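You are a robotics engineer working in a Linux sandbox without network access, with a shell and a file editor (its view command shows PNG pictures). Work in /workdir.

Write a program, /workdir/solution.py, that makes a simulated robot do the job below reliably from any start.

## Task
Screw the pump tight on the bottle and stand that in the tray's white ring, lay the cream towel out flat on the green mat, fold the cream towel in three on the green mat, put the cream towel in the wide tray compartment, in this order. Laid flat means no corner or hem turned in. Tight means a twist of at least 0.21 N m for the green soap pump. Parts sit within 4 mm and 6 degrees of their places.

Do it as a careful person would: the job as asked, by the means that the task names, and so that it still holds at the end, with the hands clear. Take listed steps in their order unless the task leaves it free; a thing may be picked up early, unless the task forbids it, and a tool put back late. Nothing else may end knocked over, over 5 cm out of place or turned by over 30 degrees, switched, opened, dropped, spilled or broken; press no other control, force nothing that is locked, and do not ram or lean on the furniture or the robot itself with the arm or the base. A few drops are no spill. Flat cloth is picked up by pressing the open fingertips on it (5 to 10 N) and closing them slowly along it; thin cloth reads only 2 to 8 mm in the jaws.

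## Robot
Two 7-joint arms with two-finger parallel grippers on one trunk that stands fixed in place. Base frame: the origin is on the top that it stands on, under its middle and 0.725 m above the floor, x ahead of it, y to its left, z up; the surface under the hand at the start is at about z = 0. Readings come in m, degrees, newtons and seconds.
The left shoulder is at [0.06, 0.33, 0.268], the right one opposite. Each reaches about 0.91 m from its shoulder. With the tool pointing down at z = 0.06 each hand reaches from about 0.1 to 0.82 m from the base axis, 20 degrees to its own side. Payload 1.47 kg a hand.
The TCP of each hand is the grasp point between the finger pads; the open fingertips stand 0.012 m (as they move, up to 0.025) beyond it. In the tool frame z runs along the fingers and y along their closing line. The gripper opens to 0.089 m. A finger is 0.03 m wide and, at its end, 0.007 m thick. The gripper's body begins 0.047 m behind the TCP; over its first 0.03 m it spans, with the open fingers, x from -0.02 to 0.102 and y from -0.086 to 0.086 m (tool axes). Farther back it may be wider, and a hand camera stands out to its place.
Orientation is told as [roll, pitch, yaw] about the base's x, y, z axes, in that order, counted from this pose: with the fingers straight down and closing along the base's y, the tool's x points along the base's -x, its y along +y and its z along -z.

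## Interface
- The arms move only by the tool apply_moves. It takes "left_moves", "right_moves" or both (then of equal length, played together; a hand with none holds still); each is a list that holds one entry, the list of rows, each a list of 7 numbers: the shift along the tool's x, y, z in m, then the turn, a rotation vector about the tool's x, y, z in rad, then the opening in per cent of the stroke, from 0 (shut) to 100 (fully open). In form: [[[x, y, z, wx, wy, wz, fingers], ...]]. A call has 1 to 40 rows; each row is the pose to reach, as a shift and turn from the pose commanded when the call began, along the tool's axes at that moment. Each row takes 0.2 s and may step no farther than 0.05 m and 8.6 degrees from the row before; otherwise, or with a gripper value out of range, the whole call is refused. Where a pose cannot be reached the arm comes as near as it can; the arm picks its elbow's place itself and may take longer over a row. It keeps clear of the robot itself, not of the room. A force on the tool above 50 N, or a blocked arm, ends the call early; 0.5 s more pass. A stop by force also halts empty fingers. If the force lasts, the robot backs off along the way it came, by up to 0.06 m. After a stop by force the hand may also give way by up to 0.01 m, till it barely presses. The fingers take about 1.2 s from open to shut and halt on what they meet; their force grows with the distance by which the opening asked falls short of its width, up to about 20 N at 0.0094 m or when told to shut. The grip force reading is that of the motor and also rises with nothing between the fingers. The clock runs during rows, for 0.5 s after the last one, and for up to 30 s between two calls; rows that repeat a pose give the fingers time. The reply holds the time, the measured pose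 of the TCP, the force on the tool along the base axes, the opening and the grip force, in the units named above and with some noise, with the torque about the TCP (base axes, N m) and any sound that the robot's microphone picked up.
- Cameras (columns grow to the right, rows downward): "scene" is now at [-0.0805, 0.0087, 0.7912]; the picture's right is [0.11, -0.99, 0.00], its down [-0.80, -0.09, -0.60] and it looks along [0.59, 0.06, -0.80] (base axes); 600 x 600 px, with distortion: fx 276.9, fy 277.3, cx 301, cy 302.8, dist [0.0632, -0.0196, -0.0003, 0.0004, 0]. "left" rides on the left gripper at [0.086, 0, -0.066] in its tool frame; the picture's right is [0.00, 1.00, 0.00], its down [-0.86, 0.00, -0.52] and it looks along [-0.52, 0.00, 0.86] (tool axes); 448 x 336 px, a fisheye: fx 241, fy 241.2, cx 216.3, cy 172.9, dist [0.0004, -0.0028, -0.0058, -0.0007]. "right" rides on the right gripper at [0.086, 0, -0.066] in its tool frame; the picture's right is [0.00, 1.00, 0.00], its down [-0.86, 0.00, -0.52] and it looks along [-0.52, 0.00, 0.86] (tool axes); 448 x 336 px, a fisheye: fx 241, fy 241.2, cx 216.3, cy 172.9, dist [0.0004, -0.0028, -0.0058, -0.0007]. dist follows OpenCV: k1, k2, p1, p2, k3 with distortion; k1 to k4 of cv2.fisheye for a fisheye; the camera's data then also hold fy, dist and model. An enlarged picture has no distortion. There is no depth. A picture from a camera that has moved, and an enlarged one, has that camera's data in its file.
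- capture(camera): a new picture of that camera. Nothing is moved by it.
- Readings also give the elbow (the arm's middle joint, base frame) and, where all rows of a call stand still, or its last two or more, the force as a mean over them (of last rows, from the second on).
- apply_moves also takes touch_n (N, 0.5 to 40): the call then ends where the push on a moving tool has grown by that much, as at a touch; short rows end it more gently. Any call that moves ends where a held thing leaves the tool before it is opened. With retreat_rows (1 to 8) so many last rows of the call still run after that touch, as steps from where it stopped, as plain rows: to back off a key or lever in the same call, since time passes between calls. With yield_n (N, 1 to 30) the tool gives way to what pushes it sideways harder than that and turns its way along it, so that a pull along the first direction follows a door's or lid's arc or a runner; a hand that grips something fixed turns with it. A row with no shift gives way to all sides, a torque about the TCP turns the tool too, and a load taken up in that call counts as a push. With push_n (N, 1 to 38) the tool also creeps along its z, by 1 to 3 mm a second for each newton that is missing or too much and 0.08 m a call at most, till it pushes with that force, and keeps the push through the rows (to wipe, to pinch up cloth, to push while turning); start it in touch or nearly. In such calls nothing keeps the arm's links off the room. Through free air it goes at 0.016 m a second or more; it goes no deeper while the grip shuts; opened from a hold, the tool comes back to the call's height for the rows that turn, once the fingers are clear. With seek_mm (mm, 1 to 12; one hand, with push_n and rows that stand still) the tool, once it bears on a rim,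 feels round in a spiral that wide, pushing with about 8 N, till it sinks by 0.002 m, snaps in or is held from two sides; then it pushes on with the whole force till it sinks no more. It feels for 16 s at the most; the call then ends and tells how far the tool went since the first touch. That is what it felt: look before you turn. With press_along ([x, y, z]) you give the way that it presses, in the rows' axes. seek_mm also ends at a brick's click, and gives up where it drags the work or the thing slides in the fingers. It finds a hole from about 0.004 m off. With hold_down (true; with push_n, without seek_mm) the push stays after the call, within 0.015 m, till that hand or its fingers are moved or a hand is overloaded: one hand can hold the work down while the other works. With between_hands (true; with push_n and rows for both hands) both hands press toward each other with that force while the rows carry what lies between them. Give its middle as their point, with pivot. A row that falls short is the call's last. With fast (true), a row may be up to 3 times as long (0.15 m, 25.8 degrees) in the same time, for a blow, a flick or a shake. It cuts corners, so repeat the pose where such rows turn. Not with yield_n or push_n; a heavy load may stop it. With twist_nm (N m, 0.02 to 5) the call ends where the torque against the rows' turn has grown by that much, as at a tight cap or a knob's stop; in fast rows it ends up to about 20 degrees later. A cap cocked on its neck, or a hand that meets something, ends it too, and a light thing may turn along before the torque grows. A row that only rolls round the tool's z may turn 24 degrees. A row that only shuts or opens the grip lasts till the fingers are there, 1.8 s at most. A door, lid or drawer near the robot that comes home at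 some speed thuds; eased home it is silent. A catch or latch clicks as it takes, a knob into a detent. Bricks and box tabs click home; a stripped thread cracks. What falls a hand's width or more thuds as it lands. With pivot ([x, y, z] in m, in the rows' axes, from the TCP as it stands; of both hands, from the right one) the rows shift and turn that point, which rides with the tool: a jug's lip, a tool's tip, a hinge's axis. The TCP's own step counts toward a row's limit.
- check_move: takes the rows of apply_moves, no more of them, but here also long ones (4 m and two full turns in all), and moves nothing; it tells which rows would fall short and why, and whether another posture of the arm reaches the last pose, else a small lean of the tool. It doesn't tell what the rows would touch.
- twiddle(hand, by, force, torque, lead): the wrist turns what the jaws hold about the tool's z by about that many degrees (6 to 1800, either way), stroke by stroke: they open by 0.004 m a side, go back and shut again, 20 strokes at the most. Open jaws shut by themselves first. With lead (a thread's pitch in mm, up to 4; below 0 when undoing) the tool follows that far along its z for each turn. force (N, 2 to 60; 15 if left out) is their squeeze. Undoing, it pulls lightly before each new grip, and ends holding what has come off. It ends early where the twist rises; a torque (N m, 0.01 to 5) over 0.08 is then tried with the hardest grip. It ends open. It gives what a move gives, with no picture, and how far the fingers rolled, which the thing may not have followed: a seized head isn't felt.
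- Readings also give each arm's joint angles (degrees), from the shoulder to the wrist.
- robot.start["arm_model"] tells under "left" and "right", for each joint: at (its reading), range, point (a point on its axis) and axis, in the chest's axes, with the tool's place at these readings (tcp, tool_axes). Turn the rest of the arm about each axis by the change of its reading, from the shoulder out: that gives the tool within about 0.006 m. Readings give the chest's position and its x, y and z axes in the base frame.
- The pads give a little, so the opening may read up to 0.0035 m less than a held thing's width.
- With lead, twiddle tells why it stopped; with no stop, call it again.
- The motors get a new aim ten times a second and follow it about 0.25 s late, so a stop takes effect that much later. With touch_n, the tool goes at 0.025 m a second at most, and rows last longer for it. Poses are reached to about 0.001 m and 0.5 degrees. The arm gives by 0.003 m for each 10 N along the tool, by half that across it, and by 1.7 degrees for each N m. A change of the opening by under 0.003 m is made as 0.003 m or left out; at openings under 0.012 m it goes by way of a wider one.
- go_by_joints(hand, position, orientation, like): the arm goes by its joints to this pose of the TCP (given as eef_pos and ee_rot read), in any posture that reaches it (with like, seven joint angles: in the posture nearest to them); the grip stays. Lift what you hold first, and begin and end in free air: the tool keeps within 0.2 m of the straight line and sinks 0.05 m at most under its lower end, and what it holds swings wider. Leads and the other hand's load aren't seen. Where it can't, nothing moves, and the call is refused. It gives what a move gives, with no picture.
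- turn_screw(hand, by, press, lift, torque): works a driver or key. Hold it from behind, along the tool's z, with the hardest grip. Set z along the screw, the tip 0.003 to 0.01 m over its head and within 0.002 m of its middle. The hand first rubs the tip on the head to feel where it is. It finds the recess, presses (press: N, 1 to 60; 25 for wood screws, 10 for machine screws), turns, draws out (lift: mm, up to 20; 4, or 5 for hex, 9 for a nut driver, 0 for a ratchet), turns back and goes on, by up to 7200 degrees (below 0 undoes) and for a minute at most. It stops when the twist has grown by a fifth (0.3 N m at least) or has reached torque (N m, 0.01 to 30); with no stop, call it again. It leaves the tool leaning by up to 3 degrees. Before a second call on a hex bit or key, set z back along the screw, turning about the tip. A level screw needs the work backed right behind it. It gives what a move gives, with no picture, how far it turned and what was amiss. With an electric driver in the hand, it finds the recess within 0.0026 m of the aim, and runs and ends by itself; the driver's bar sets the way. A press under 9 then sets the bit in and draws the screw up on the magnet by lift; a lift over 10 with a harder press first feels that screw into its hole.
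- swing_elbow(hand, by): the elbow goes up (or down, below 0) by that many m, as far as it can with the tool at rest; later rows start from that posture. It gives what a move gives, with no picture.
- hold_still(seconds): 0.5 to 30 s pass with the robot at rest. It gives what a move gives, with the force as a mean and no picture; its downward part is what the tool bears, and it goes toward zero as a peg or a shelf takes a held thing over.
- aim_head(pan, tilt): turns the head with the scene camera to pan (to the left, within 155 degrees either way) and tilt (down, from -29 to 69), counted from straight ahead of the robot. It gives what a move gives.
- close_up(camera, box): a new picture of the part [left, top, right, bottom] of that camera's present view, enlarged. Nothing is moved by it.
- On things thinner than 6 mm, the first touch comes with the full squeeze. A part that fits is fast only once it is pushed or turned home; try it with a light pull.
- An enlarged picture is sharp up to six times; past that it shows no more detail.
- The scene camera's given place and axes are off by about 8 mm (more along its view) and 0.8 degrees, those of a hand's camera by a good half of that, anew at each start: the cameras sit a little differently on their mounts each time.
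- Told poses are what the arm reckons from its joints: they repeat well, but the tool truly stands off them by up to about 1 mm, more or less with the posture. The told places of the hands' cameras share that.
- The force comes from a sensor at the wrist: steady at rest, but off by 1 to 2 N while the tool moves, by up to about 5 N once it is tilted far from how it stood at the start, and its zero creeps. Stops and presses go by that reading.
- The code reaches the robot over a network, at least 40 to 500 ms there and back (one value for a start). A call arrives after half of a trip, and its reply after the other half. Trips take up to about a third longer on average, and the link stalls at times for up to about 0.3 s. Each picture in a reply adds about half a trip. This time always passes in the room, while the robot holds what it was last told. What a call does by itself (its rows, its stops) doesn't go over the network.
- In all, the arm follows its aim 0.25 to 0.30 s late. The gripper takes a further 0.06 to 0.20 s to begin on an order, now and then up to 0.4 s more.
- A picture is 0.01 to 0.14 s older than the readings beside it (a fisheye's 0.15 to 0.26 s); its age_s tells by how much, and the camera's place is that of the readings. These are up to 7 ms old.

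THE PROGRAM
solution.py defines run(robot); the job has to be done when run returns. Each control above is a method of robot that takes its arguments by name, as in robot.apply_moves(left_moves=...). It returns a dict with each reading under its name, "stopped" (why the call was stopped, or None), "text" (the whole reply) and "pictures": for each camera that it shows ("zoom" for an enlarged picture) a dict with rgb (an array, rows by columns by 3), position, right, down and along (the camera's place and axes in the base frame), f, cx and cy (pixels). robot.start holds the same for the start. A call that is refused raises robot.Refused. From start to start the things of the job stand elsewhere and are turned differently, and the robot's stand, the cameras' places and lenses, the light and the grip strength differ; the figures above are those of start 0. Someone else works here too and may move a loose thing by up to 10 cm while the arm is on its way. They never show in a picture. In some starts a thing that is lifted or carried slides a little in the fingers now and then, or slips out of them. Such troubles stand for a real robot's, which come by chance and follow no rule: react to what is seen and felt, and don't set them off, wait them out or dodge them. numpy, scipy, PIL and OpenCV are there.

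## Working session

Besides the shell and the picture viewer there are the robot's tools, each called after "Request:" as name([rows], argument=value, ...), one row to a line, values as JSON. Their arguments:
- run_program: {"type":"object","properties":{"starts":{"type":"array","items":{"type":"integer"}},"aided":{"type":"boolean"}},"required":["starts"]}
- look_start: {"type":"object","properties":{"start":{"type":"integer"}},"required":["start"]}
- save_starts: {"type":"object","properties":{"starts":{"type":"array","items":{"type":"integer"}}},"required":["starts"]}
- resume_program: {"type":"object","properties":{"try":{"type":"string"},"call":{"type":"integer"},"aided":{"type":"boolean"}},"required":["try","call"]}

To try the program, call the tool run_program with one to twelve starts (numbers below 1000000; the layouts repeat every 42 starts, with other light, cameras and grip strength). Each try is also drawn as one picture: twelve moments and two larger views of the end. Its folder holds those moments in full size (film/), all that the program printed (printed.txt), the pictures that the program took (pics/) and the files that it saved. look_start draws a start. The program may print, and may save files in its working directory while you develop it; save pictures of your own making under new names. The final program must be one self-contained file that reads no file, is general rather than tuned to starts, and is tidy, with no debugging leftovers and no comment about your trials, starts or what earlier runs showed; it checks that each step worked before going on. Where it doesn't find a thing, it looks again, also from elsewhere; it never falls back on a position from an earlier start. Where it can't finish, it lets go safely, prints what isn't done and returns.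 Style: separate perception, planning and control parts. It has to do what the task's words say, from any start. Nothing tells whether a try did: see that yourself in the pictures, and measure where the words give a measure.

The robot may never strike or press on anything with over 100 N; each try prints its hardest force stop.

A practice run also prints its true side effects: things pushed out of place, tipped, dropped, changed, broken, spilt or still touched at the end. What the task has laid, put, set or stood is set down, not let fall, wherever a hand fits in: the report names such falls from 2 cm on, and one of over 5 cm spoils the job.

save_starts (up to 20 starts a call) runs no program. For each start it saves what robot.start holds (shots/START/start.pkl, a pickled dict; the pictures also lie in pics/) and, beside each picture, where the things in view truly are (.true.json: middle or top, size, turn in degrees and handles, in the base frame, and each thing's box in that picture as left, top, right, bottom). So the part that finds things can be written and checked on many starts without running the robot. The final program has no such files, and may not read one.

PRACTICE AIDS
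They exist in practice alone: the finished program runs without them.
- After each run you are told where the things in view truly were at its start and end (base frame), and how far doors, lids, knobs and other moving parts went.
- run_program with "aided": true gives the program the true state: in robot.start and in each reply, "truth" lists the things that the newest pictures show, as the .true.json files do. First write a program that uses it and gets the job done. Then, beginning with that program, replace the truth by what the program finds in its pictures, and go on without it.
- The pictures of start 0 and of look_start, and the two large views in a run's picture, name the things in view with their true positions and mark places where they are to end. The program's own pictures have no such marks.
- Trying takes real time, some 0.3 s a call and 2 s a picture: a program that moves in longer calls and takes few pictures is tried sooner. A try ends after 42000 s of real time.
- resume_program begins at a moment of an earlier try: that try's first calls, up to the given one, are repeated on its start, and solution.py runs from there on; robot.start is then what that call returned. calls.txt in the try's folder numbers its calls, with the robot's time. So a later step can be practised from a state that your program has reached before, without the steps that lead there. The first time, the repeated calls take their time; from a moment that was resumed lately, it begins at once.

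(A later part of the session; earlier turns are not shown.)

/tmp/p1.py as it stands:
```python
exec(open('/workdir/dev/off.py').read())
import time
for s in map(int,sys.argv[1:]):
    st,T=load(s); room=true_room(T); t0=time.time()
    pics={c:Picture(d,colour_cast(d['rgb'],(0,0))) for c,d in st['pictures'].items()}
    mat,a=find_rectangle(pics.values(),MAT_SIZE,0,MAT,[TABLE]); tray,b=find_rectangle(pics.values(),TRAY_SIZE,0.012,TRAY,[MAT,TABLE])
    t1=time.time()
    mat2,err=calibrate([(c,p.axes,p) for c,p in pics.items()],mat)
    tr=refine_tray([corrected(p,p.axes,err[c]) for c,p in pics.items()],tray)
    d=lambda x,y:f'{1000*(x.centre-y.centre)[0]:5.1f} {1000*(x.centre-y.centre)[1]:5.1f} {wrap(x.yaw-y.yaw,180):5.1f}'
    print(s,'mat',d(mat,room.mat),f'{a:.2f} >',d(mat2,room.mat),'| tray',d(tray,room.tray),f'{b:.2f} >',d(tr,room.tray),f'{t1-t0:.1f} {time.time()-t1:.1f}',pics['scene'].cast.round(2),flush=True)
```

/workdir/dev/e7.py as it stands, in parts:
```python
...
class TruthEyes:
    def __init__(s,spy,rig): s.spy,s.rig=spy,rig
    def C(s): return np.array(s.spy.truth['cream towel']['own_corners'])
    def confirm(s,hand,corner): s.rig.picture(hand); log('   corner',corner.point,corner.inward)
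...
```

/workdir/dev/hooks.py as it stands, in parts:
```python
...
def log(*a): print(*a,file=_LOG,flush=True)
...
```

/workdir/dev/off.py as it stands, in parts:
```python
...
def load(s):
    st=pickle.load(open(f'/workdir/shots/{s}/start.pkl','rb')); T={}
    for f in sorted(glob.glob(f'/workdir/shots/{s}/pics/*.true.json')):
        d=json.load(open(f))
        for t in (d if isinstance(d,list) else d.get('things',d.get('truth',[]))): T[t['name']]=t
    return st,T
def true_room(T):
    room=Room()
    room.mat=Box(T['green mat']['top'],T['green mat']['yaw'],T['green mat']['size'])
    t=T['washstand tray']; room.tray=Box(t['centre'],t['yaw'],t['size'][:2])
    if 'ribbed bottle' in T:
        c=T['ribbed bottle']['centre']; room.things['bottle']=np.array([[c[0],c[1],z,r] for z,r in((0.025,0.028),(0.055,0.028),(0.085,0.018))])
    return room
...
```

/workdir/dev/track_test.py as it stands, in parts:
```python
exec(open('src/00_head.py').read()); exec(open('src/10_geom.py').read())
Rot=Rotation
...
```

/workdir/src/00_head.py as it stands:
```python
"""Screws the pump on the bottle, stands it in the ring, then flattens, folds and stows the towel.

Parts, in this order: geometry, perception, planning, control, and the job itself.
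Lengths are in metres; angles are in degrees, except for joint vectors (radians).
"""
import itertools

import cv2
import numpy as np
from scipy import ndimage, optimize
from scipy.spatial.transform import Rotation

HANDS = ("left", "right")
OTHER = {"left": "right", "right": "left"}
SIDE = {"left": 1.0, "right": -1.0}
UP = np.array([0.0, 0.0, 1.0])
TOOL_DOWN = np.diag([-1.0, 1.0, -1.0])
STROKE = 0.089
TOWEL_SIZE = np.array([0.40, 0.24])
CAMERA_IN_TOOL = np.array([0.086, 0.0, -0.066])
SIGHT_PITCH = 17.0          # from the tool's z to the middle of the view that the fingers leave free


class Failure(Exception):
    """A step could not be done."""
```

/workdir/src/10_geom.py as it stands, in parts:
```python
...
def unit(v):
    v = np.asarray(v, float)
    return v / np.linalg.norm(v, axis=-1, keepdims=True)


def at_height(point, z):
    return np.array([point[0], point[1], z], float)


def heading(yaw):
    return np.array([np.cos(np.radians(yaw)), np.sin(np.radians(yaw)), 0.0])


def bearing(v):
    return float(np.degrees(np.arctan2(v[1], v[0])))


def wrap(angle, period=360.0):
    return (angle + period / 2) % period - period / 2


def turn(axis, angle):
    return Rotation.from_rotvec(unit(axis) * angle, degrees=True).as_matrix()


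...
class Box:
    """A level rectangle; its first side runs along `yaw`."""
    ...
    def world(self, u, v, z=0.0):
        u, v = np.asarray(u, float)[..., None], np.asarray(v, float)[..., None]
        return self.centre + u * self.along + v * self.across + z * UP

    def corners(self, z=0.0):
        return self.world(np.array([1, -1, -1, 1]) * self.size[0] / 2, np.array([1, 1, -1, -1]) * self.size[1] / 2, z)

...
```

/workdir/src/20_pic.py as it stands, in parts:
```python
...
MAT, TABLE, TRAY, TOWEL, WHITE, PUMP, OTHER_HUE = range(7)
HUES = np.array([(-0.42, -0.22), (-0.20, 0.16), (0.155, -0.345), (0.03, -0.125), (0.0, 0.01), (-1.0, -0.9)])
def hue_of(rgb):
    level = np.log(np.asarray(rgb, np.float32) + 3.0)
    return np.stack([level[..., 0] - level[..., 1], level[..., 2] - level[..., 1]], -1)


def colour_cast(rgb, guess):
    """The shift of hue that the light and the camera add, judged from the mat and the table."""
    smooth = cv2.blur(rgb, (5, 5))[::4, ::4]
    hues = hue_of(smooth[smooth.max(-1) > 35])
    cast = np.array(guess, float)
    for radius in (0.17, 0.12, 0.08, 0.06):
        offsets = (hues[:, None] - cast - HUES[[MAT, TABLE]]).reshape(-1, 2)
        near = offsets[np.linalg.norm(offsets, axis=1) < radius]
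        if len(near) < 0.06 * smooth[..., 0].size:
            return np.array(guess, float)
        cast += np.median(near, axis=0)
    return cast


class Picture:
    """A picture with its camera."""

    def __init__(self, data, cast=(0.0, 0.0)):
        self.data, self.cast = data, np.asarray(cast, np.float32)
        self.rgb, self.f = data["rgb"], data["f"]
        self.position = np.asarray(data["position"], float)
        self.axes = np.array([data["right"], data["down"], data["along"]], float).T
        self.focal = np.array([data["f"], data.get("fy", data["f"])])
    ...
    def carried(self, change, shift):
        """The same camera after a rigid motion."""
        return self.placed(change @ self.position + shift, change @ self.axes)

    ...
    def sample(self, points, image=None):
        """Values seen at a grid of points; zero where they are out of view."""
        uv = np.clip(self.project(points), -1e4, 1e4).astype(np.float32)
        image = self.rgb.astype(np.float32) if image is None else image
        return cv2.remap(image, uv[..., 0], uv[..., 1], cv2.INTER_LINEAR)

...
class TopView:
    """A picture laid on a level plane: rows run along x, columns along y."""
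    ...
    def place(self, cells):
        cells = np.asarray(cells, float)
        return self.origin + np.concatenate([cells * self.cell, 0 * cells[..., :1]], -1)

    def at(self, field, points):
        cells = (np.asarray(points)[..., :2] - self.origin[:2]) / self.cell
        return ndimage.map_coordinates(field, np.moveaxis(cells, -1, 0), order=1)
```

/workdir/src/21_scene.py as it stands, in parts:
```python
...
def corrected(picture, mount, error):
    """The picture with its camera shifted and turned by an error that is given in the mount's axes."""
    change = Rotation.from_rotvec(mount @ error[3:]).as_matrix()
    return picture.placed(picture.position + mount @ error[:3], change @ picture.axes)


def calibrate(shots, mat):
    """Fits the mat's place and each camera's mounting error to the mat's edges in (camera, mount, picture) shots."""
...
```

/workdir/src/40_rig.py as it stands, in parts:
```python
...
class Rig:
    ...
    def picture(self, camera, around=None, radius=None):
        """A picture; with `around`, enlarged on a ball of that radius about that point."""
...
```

```bash
cd /workdir; python3 - <<'EOF'
p='src/20_pic.py'; s=open(p).read()
a=s.index('def colour_cast'); b=s.index('class Picture')
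s=s[:a]+'''def colour_cast(pictures):
    """The shift of hue that the light and a camera add, judged from the mat, the table and the tray."""
    pixels = np.concatenate([cv2.blur(p.rgb, (5, 5))[::3, ::3].reshape(-1, 3) for p in pictures])
    hues = hue_of(pixels[pixels.max(-1) > 35])
    counts = np.histogram2d(*hues.T, bins=200, range=[[-1.005, 0.995]] * 2)[0]
    density = np.sqrt(ndimage.gaussian_filter(counts, 2.5))
    shifts = np.stack(np.indices((57, 57)), -1).reshape(-1, 2) * 0.01 - 0.28
    mat, table, tray = (ndimage.map_coordinates(density, ((shifts + HUES[k] + 1) * 100).T, order=1) for k in (MAT, TABLE, TRAY))
    return shifts[np.argmax(np.sqrt(mat * table) + 0.3 * tray)]


'''+s[b:]
open(p,'w').write(s)
p='src/00_head.py'; s=open(p).read()
s=s.replace('np.array([0.40, 0.24])','np.array([0.41, 0.245])'); open(p,'w').write(s)
EOF
cat > src/24_towel_see.py <<'EOF'
# ---------------------------------------------------------------- perception: the towel

class Corner:
    """A point of the towel's outline; `inward` is the bearing that halves its angle."""

    def __init__(self, point, inward, angle=90.0, fault=0.0, index=0):
        self.point, self.inward, self.angle, self.fault, self.index = at_height(point, 0.0), inward, angle, fault, index

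    def hem(self, sense):
        """The way in which the outline leaves the corner: forwards (1) or backwards (-1)."""
        return heading(self.inward - sense * self.angle / 2)


def fit_line(points):
    """Middle, direction and roughness of the line through level points."""
    middle = points.mean(0)
    _, spread, axes = np.linalg.svd(points[:, :2] - middle[:2], full_matrices=False)
    direction = at_height(axes[0], 0.0)
    return middle, direction * np.sign(direction @ (points[-1] - points[0])), spread[1] / np.sqrt(len(points))


class Outline:
    """The towel as seen from above: its area, its counter-clockwise outline and the corners on that."""

    STEP = 0.002

    def __init__(self, picture, centre, radius, hidden=None, height=0.004):
        self.view = view = TopView(picture, centre, radius, 0.0015, height)
        self.area, self.points, self.corners = 0.0, np.zeros((0, 3)), []
        hues = picture.hues(cv2.GaussianBlur(view.colours, (0, 0), 1.0)) - HUES[TOWEL]
        bright = view.colours.max(-1) > 24
        cloth = bright & (hues[..., 0] > -0.19) & (hues[..., 0] < 0.12) & (np.abs(hues[..., 1] + 0.015) < 0.095)
        unseen = ~cloth & ~np.isin(view.kind, (MAT, TABLE, TRAY))
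        if hidden is not None:
            unseen |= hidden(view.points)
            cloth &= ~unseen
        self.unseen = ndimage.binary_opening(unseen, iterations=4)
        labels, count = ndimage.label(ndimage.binary_opening(cloth, iterations=2))
        if not count:
            return
        cloth = labels == 1 + np.argmax(np.bincount(labels.ravel())[1:])
        hull = cv2.fillConvexPoly(np.zeros(cloth.shape, np.uint8), cv2.convexHull(np.argwhere(cloth)[:, ::-1].copy()), 1)
        self.mask = ndimage.binary_fill_holes(ndimage.binary_closing(cloth | (hull.astype(bool) & self.unseen), iterations=2))
        border = max(cv2.findContours(self.mask.astype(np.uint8), cv2.RETR_EXTERNAL, cv2.CHAIN_APPROX_NONE)[0], key=len)
        self.area = self.mask.sum() * view.cell ** 2
        if self.area > 0.001:
            self._trace(view.place(border[:, 0, ::-1]) * [1, 1, 0])
            self._find_corners()

    def _trace(self, points):
        points = ndimage.gaussian_filter1d(points, 1.0, axis=0, mode="wrap")
        if np.cross(points, np.roll(points, -1, 0))[:, 2].sum() < 0:
            points = points[::-1]
        run = np.r_[0, np.cumsum(np.linalg.norm(np.diff(points, axis=0), axis=1))]
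        self.points = np.stack([np.interp(np.arange(0, run[-1], self.STEP), run, p) for p in points.T], 1)

    def section(self, first, last):
        return self.points[np.arange(first, first + (last - first) % len(self.points) + 1) % len(self.points)]

    def _find_corners(self):
        ahead, behind = (np.roll(self.points, -k, 0) - self.points for k in (12, -12))
        angles = np.degrees(np.arctan2(np.cross(ahead, behind)[:, 2], np.sum(ahead * behind, 1))) % 360
        doubtful = ndimage.binary_dilation(self.unseen, iterations=5).astype(np.float32)
        for i in np.flatnonzero((angles == ndimage.minimum_filter1d(angles, 17, mode="wrap")) & (angles < 140)):
            (a, back, rough_a), (b, on, rough_b) = fit_line(self.section(i - 20, i - 3)[::-1]), fit_line(self.section(i + 3, i + 20))
            angle = (bearing(back) - bearing(on)) % 360
            tip = self.points[i]
            meeting = a + back * np.cross(b - a, on)[2] / (np.cross(back, on)[2] + 1e-9)
            blunt = min(np.linalg.norm(meeting - tip), 0.02)
            fault = np.sqrt(((angle - 87) / 24) ** 2 + (rough_a ** 2 + rough_b ** 2) / 0.0016 ** 2 + (blunt / 0.007) ** 2)
            fault += 3 * self.view.at(doubtful, self.section(i - 6, i + 6)).max()
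            point = meeting if blunt < 0.006 else tip
            self.corners.append(Corner(point, bearing(on) + angle / 2, angle, fault, i))

    def best_corners(self):
        """Corners in the order in which they are likely to be the towel's own: clean, and standing out."""
        middle = self.points.mean(0)
        return sorted(self.corners, key=lambda c: c.fault - 8 * np.linalg.norm(c.point - middle))

    def nearest(self, point, within):
        near = [c for c in self.corners if np.linalg.norm(c.point - at_height(point, 0)) < within]
        return min(near, key=lambda c: np.linalg.norm(c.point - at_height(point, 0)) + 0.004 * c.fault, default=None)

    def long_sides(self):
        """Pairs of corners with a whole long hem lying open between them, the cleanest first."""
        pairs = []
        for a, b in itertools.permutations(self.corners, 2):
            chord, hem = b.point - a.point, self.section(a.index, b.index)
            length, bow = np.linalg.norm(chord), np.abs(np.cross(hem - a.point, unit(chord))[:, 2]).max()
            if abs(length - TOWEL_SIZE[0] + 0.01) < 0.04 and bow < 0.05 and len(hem) * self.STEP < TOWEL_SIZE[0] + 0.035:
                pairs.append((a.fault + b.fault + 30 * bow, a, b))
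        return sorted(pairs, key=lambda pair: pair[0])

    def flaps(self):
        """Where the towel lies doubled along its diagonal: the notch, and for both flaps their tip and far corner."""
        tips = [c for c in self.corners if c.fault < 1.6]
        for a, b in sorted(itertools.permutations(tips, 2), key=lambda pair: pair[0].fault + pair[1].fault):
            chord, hem = b.point - a.point, self.section(a.index, b.index)
            depth = np.cross(unit(chord), hem - a.point)[:, 2]
            notch = hem[depth.argmax()]
            arms = np.linalg.norm(notch - a.point) + np.linalg.norm(notch - b.point)
            if 0.13 < np.linalg.norm(chord) < 0.3 and depth.max() > 0.025 and len(hem) * self.STEP < arms + 0.015:
                return notch, [(tip, self.far_end(tip.point, notch - tip.point)) for tip in (a, b)]
        return None

    def far_end(self, start, way):
        """The end of the towel that lies farthest from a point, roughly in a given direction."""
        offsets = self.points - start
        index = int(np.argmax(np.linalg.norm(offsets, axis=1) + offsets @ unit(way)))
        tip = self.points[index]
        body = self.view.points[self.mask] * [1, 1, 0]
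        inward = bearing(body[np.linalg.norm(body - tip, axis=1) < 0.06].mean(0) - tip)
        corner = self.nearest(tip, 0.012)
        return corner if corner and corner.fault < 1.6 else Corner(tip, inward, 60.0, 3.0, index)

    def rectangle(self):
        """The rectangle that fits the outline, its length first and pointing to the left."""
        (x, y), size, yaw = cv2.minAreaRect(self.points[:, :2].astype(np.float32) * 1000)
        box = Box([x / 1000, y / 1000], yaw, np.array(size) / 1000)
        for _ in range(3):
            local = box.local(self.points)
            excess = np.abs(local) - box.size / 2
            axis, rows = excess.argmax(1), np.arange(len(local))
            sign = np.sign(local[rows, axis])
            slopes = np.zeros((len(local), 5))
            slopes[rows, axis], slopes[rows, 2 + axis] = sign, 0.5
            slopes[:, 4] = -sign * np.where(axis == 0, local[:, 1], -local[:, 0])
            step = optimize.least_squares(lambda s: slopes @ s - excess.max(1), np.zeros(5), loss="soft_l1", f_scale=0.003).x
            box = Box(box.world(*step[:2]), box.yaw + np.degrees(step[4]), box.size + step[2:4])
        yaw = box.yaw + (90 if box.size[1] > box.size[0] else 0)
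        return Box(box.centre, 90 + wrap(yaw - 90, 180), np.sort(box.size)[::-1])


def hem_strength(picture, start, way):
    """How plainly a hem runs on across the cloth from a point, within some degrees of a direction."""
    light = np.log(cv2.GaussianBlur(picture.rgb.astype(np.float32), (0, 0), 1.0).sum(-1) + 10)
    along, across = np.arange(0.007, 0.04, 0.001)[:, None, None], np.arange(-0.009, 0.0091, 0.0005)[:, None]
    strengths = []
    for yaw in bearing(way) + np.arange(-12, 13, 3):
        strip = picture.sample(at_height(start, 0.008) + along * heading(yaw) + across * heading(yaw + 90), light)
        slope = ndimage.gaussian_filter1d(ndimage.uniform_filter1d(strip, 7, axis=0), 2.0, axis=1, order=1)
        strengths.append(np.abs(np.median(slope, axis=0))[6:-6].max())
    return max(strengths)


EOF
cat >> dev/off.py <<'EOF'
def loadpic(f,fix=True):
    d=pickle.load(open(f,'rb')); p=Picture(d['pic']); p=Picture(d['pic'],colour_cast([p])); T=d['truth']
    if fix:
        room=true_room(T); mat,err=calibrate([(d['camera'],p.axes,p)],room.mat); p=corrected(p,p.axes,err[d['camera']])
        ch=turn(UP,room.mat.yaw-mat.yaw); p=p.carried(ch,room.mat.centre-ch@mat.centre)
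    return p,T
def draw_outline(o,scale=0.6):
    im=np.clip(o.view.colours*1.4,0,255).astype(np.uint8)[:,:,::-1].copy()
    f=lambda P:tuple(int(round(v)) for v in((np.asarray(P)[:2]-o.view.origin[:2])/o.view.cell)[::-1])
    im[o.unseen]=im[o.unseen]//2+np.array([100,0,0],np.uint8)
    for q in o.points[::2]: cv2.circle(im,f(q),0,(0,255,255),-1)
    for c in o.corners: cv2.line(im,f(c.point),f(c.point+heading(c.inward)*0.025),(0,0,255),2)
    for _,a,b in o.long_sides()[:1]: cv2.line(im,f(a.point),f(b.point),(0,255,0),1)
    im=im[::-1,::-1].copy(); n=len(im)
    for c in o.corners:
        x,y=f(c.point); cv2.putText(im,f'{c.fault:.1f}',(n-x,n-y),0,0.6,(255,255,255),2)
    return im
EOF
cat > /tmp/p2.py <<'EOF'
exec(open('/workdir/dev/off.py').read())
ims=[]
for s in(2,16,0,1,17,11):
    fs=[f for f in sorted(glob.glob(f'runs/011_start{s}/p*.pkl')) if pickle.load(open(f,'rb'))['camera']=='scene']
    for k,f in enumerate([fs[0],fs[3],fs[-1]]):
        p,T=loadpic(f); C=np.array(T['cream towel']['own_corners']); o=Outline(p,T['cream towel']['centre'],0.3)
        im=draw_outline(o); ims.append(cv2.resize(im,(300,300),interpolation=cv2.INTER_AREA))
        ident=lambda c:(int(np.linalg.norm(C[:,:2]-c.point[:2],axis=1).argmin()),int(1000*np.linalg.norm(C[:,:2]-c.point[:2],axis=1).min()))
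        msg=f'{s} {k} area {o.area/0.41/0.245:.2f} open {T["cream towel"]["lies_open"]} best {ident(o.best_corners()[0])} long {[(round(x,1),ident(a),ident(b)) for x,a,b in o.long_sides()]}'
        fl=o.flaps()
        if fl: msg+=f' flaps {[(ident(t),ident(e),round(1000*hem_strength(p,fl[0],fl[0]-t.point),1)) for t,e in fl[1]]}'
        if k==2: r=o.rectangle(); msg+=f' rect {r.size} {r.yaw:.0f}'
        print(msg.replace('np.float64','').replace('np.float32',''))
cv2.imwrite('v/a.png',np.vstack([np.hstack(ims[k::3]) for k in range(3)]))
EOF
python3 /tmp/p2.py; sed -i 's/Picture(d,colour_cast(d\[.rgb.\],(0,0)))/Picture(d,colour_cast([Picture(d)]))/' /tmp/p1.py; python3 /tmp/p1.py 27 29 11 26 14
```

```text
2 0 area 0.35 open 0.32 best (2, 2) long []
2 1 area 0.65 open 0.58 best (3, 2) long [] flaps [((1, 1), (2, 27), (2.0)), ((3, 2), (0, 9), (43.3))]
2 2 area 0.49 open 0.41 best (2, 3) long [((4.7), (2, 3), (1, 9))] rect [0.3632 0.1424] 91
16 0 area 0.35 open 0.32 best (2, 3) long []
16 1 area 0.52 open 0.47 best (1, 2) long [((6.1), (2, 25), (1, 2))]
16 2 area 0.90 open 0.82 best (0, 1) long [((2.1), (3, 2), (0, 1))] rect [0.3824 0.2376] 94
0 0 area 0.34 open 0.32 best (3, 133) long []
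0 1 area 0.47 open 0.45 best (3, 2) long [] flaps [((1, 1), (2, 29), (6.3)), ((3, 2), (0, 11), (9.2))]
0 2 area 0.53 open 0.51 best (0, 1) long [((6.2), (1, 4), (2, 2))] rect [0.3699 0.1683] 90
1 0 area 0.34 open 0.31 best (3, 124) long []
1 1 area 0.54 open 0.52 best (1, 2) long [] flaps [((3, 2), (0, 25), (2.8)), ((1, 2), (2, 14), (12.7))]
1 2 area 0.93 open 0.87 best (1, 1) long [((2.0), (3, 2), (0, 2)), ((3.2), (1, 1), (2, 7))] rect [0.401  0.2326] 91
17 0 area 0.34 open 0.33 best (2, 1) long [] flaps [((1, 182), (0, 24), (6.1)), ((3, 122), (2, 1), (41.4))]
17 1 area 0.47 open 0.48 best (3, 2) long [] flaps [((1, 0), (2, 34), (4.6)), ((3, 2), (0, 2), (20.2))]
17 2 area 0.35 open 0.36 best (1, 45) long [] rect [0.3648 0.1399] 82
11 0 area 0.37 open 0.31 best (2, 0) long []
11 1 area 0.61 open 0.58 best (1, 2) long [] flaps [((3, 2), (0, 3), (2.7)), ((1, 2), (2, 40), (11.5))]
11 2 area 0.84 open 0.79 best (0, 3) long [((2.2), (3, 0), (0, 3))] rect [0.3821 0.2222] 90
27 mat  10.0  -5.0   0.0 0.62 >  -0.5  -4.8   0.4 | tray  -2.0  -4.0   0.0 0.97 >   6.1  -6.4   0.1 1.1 1.0 [-0.06  0.08]
29 mat   5.0  -0.0   0.0 0.67 >  -1.4   2.9   0.2 | tray  -2.0   6.0  -1.0 0.95 >   0.8  -2.5  -0.1 1.1 0.9 [-0.06  0.06]
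11 mat  -0.0   0.0   0.0 0.67 >  -0.0  -0.4  -0.0 | tray  -2.0  -2.0   0.0 0.94 >   1.8  -0.7  -0.2 1.1 0.8 [-0.08  0.03]
26 mat  -0.0   5.0   0.0 0.72 >   1.8   2.9  -0.1 | tray  -1.0   7.0   1.0 0.98 >   3.5  -2.2  -0.5 1.1 0.8 [-0.1   0.08]
14 mat  -0.0   0.0   0.0 0.71 >  -4.9   2.3  -0.1 | tray  -5.0  -4.0   1.0 0.96 >  -2.1  -0.5  -0.3 1.1 0.8 [-0.06  0.06]
```

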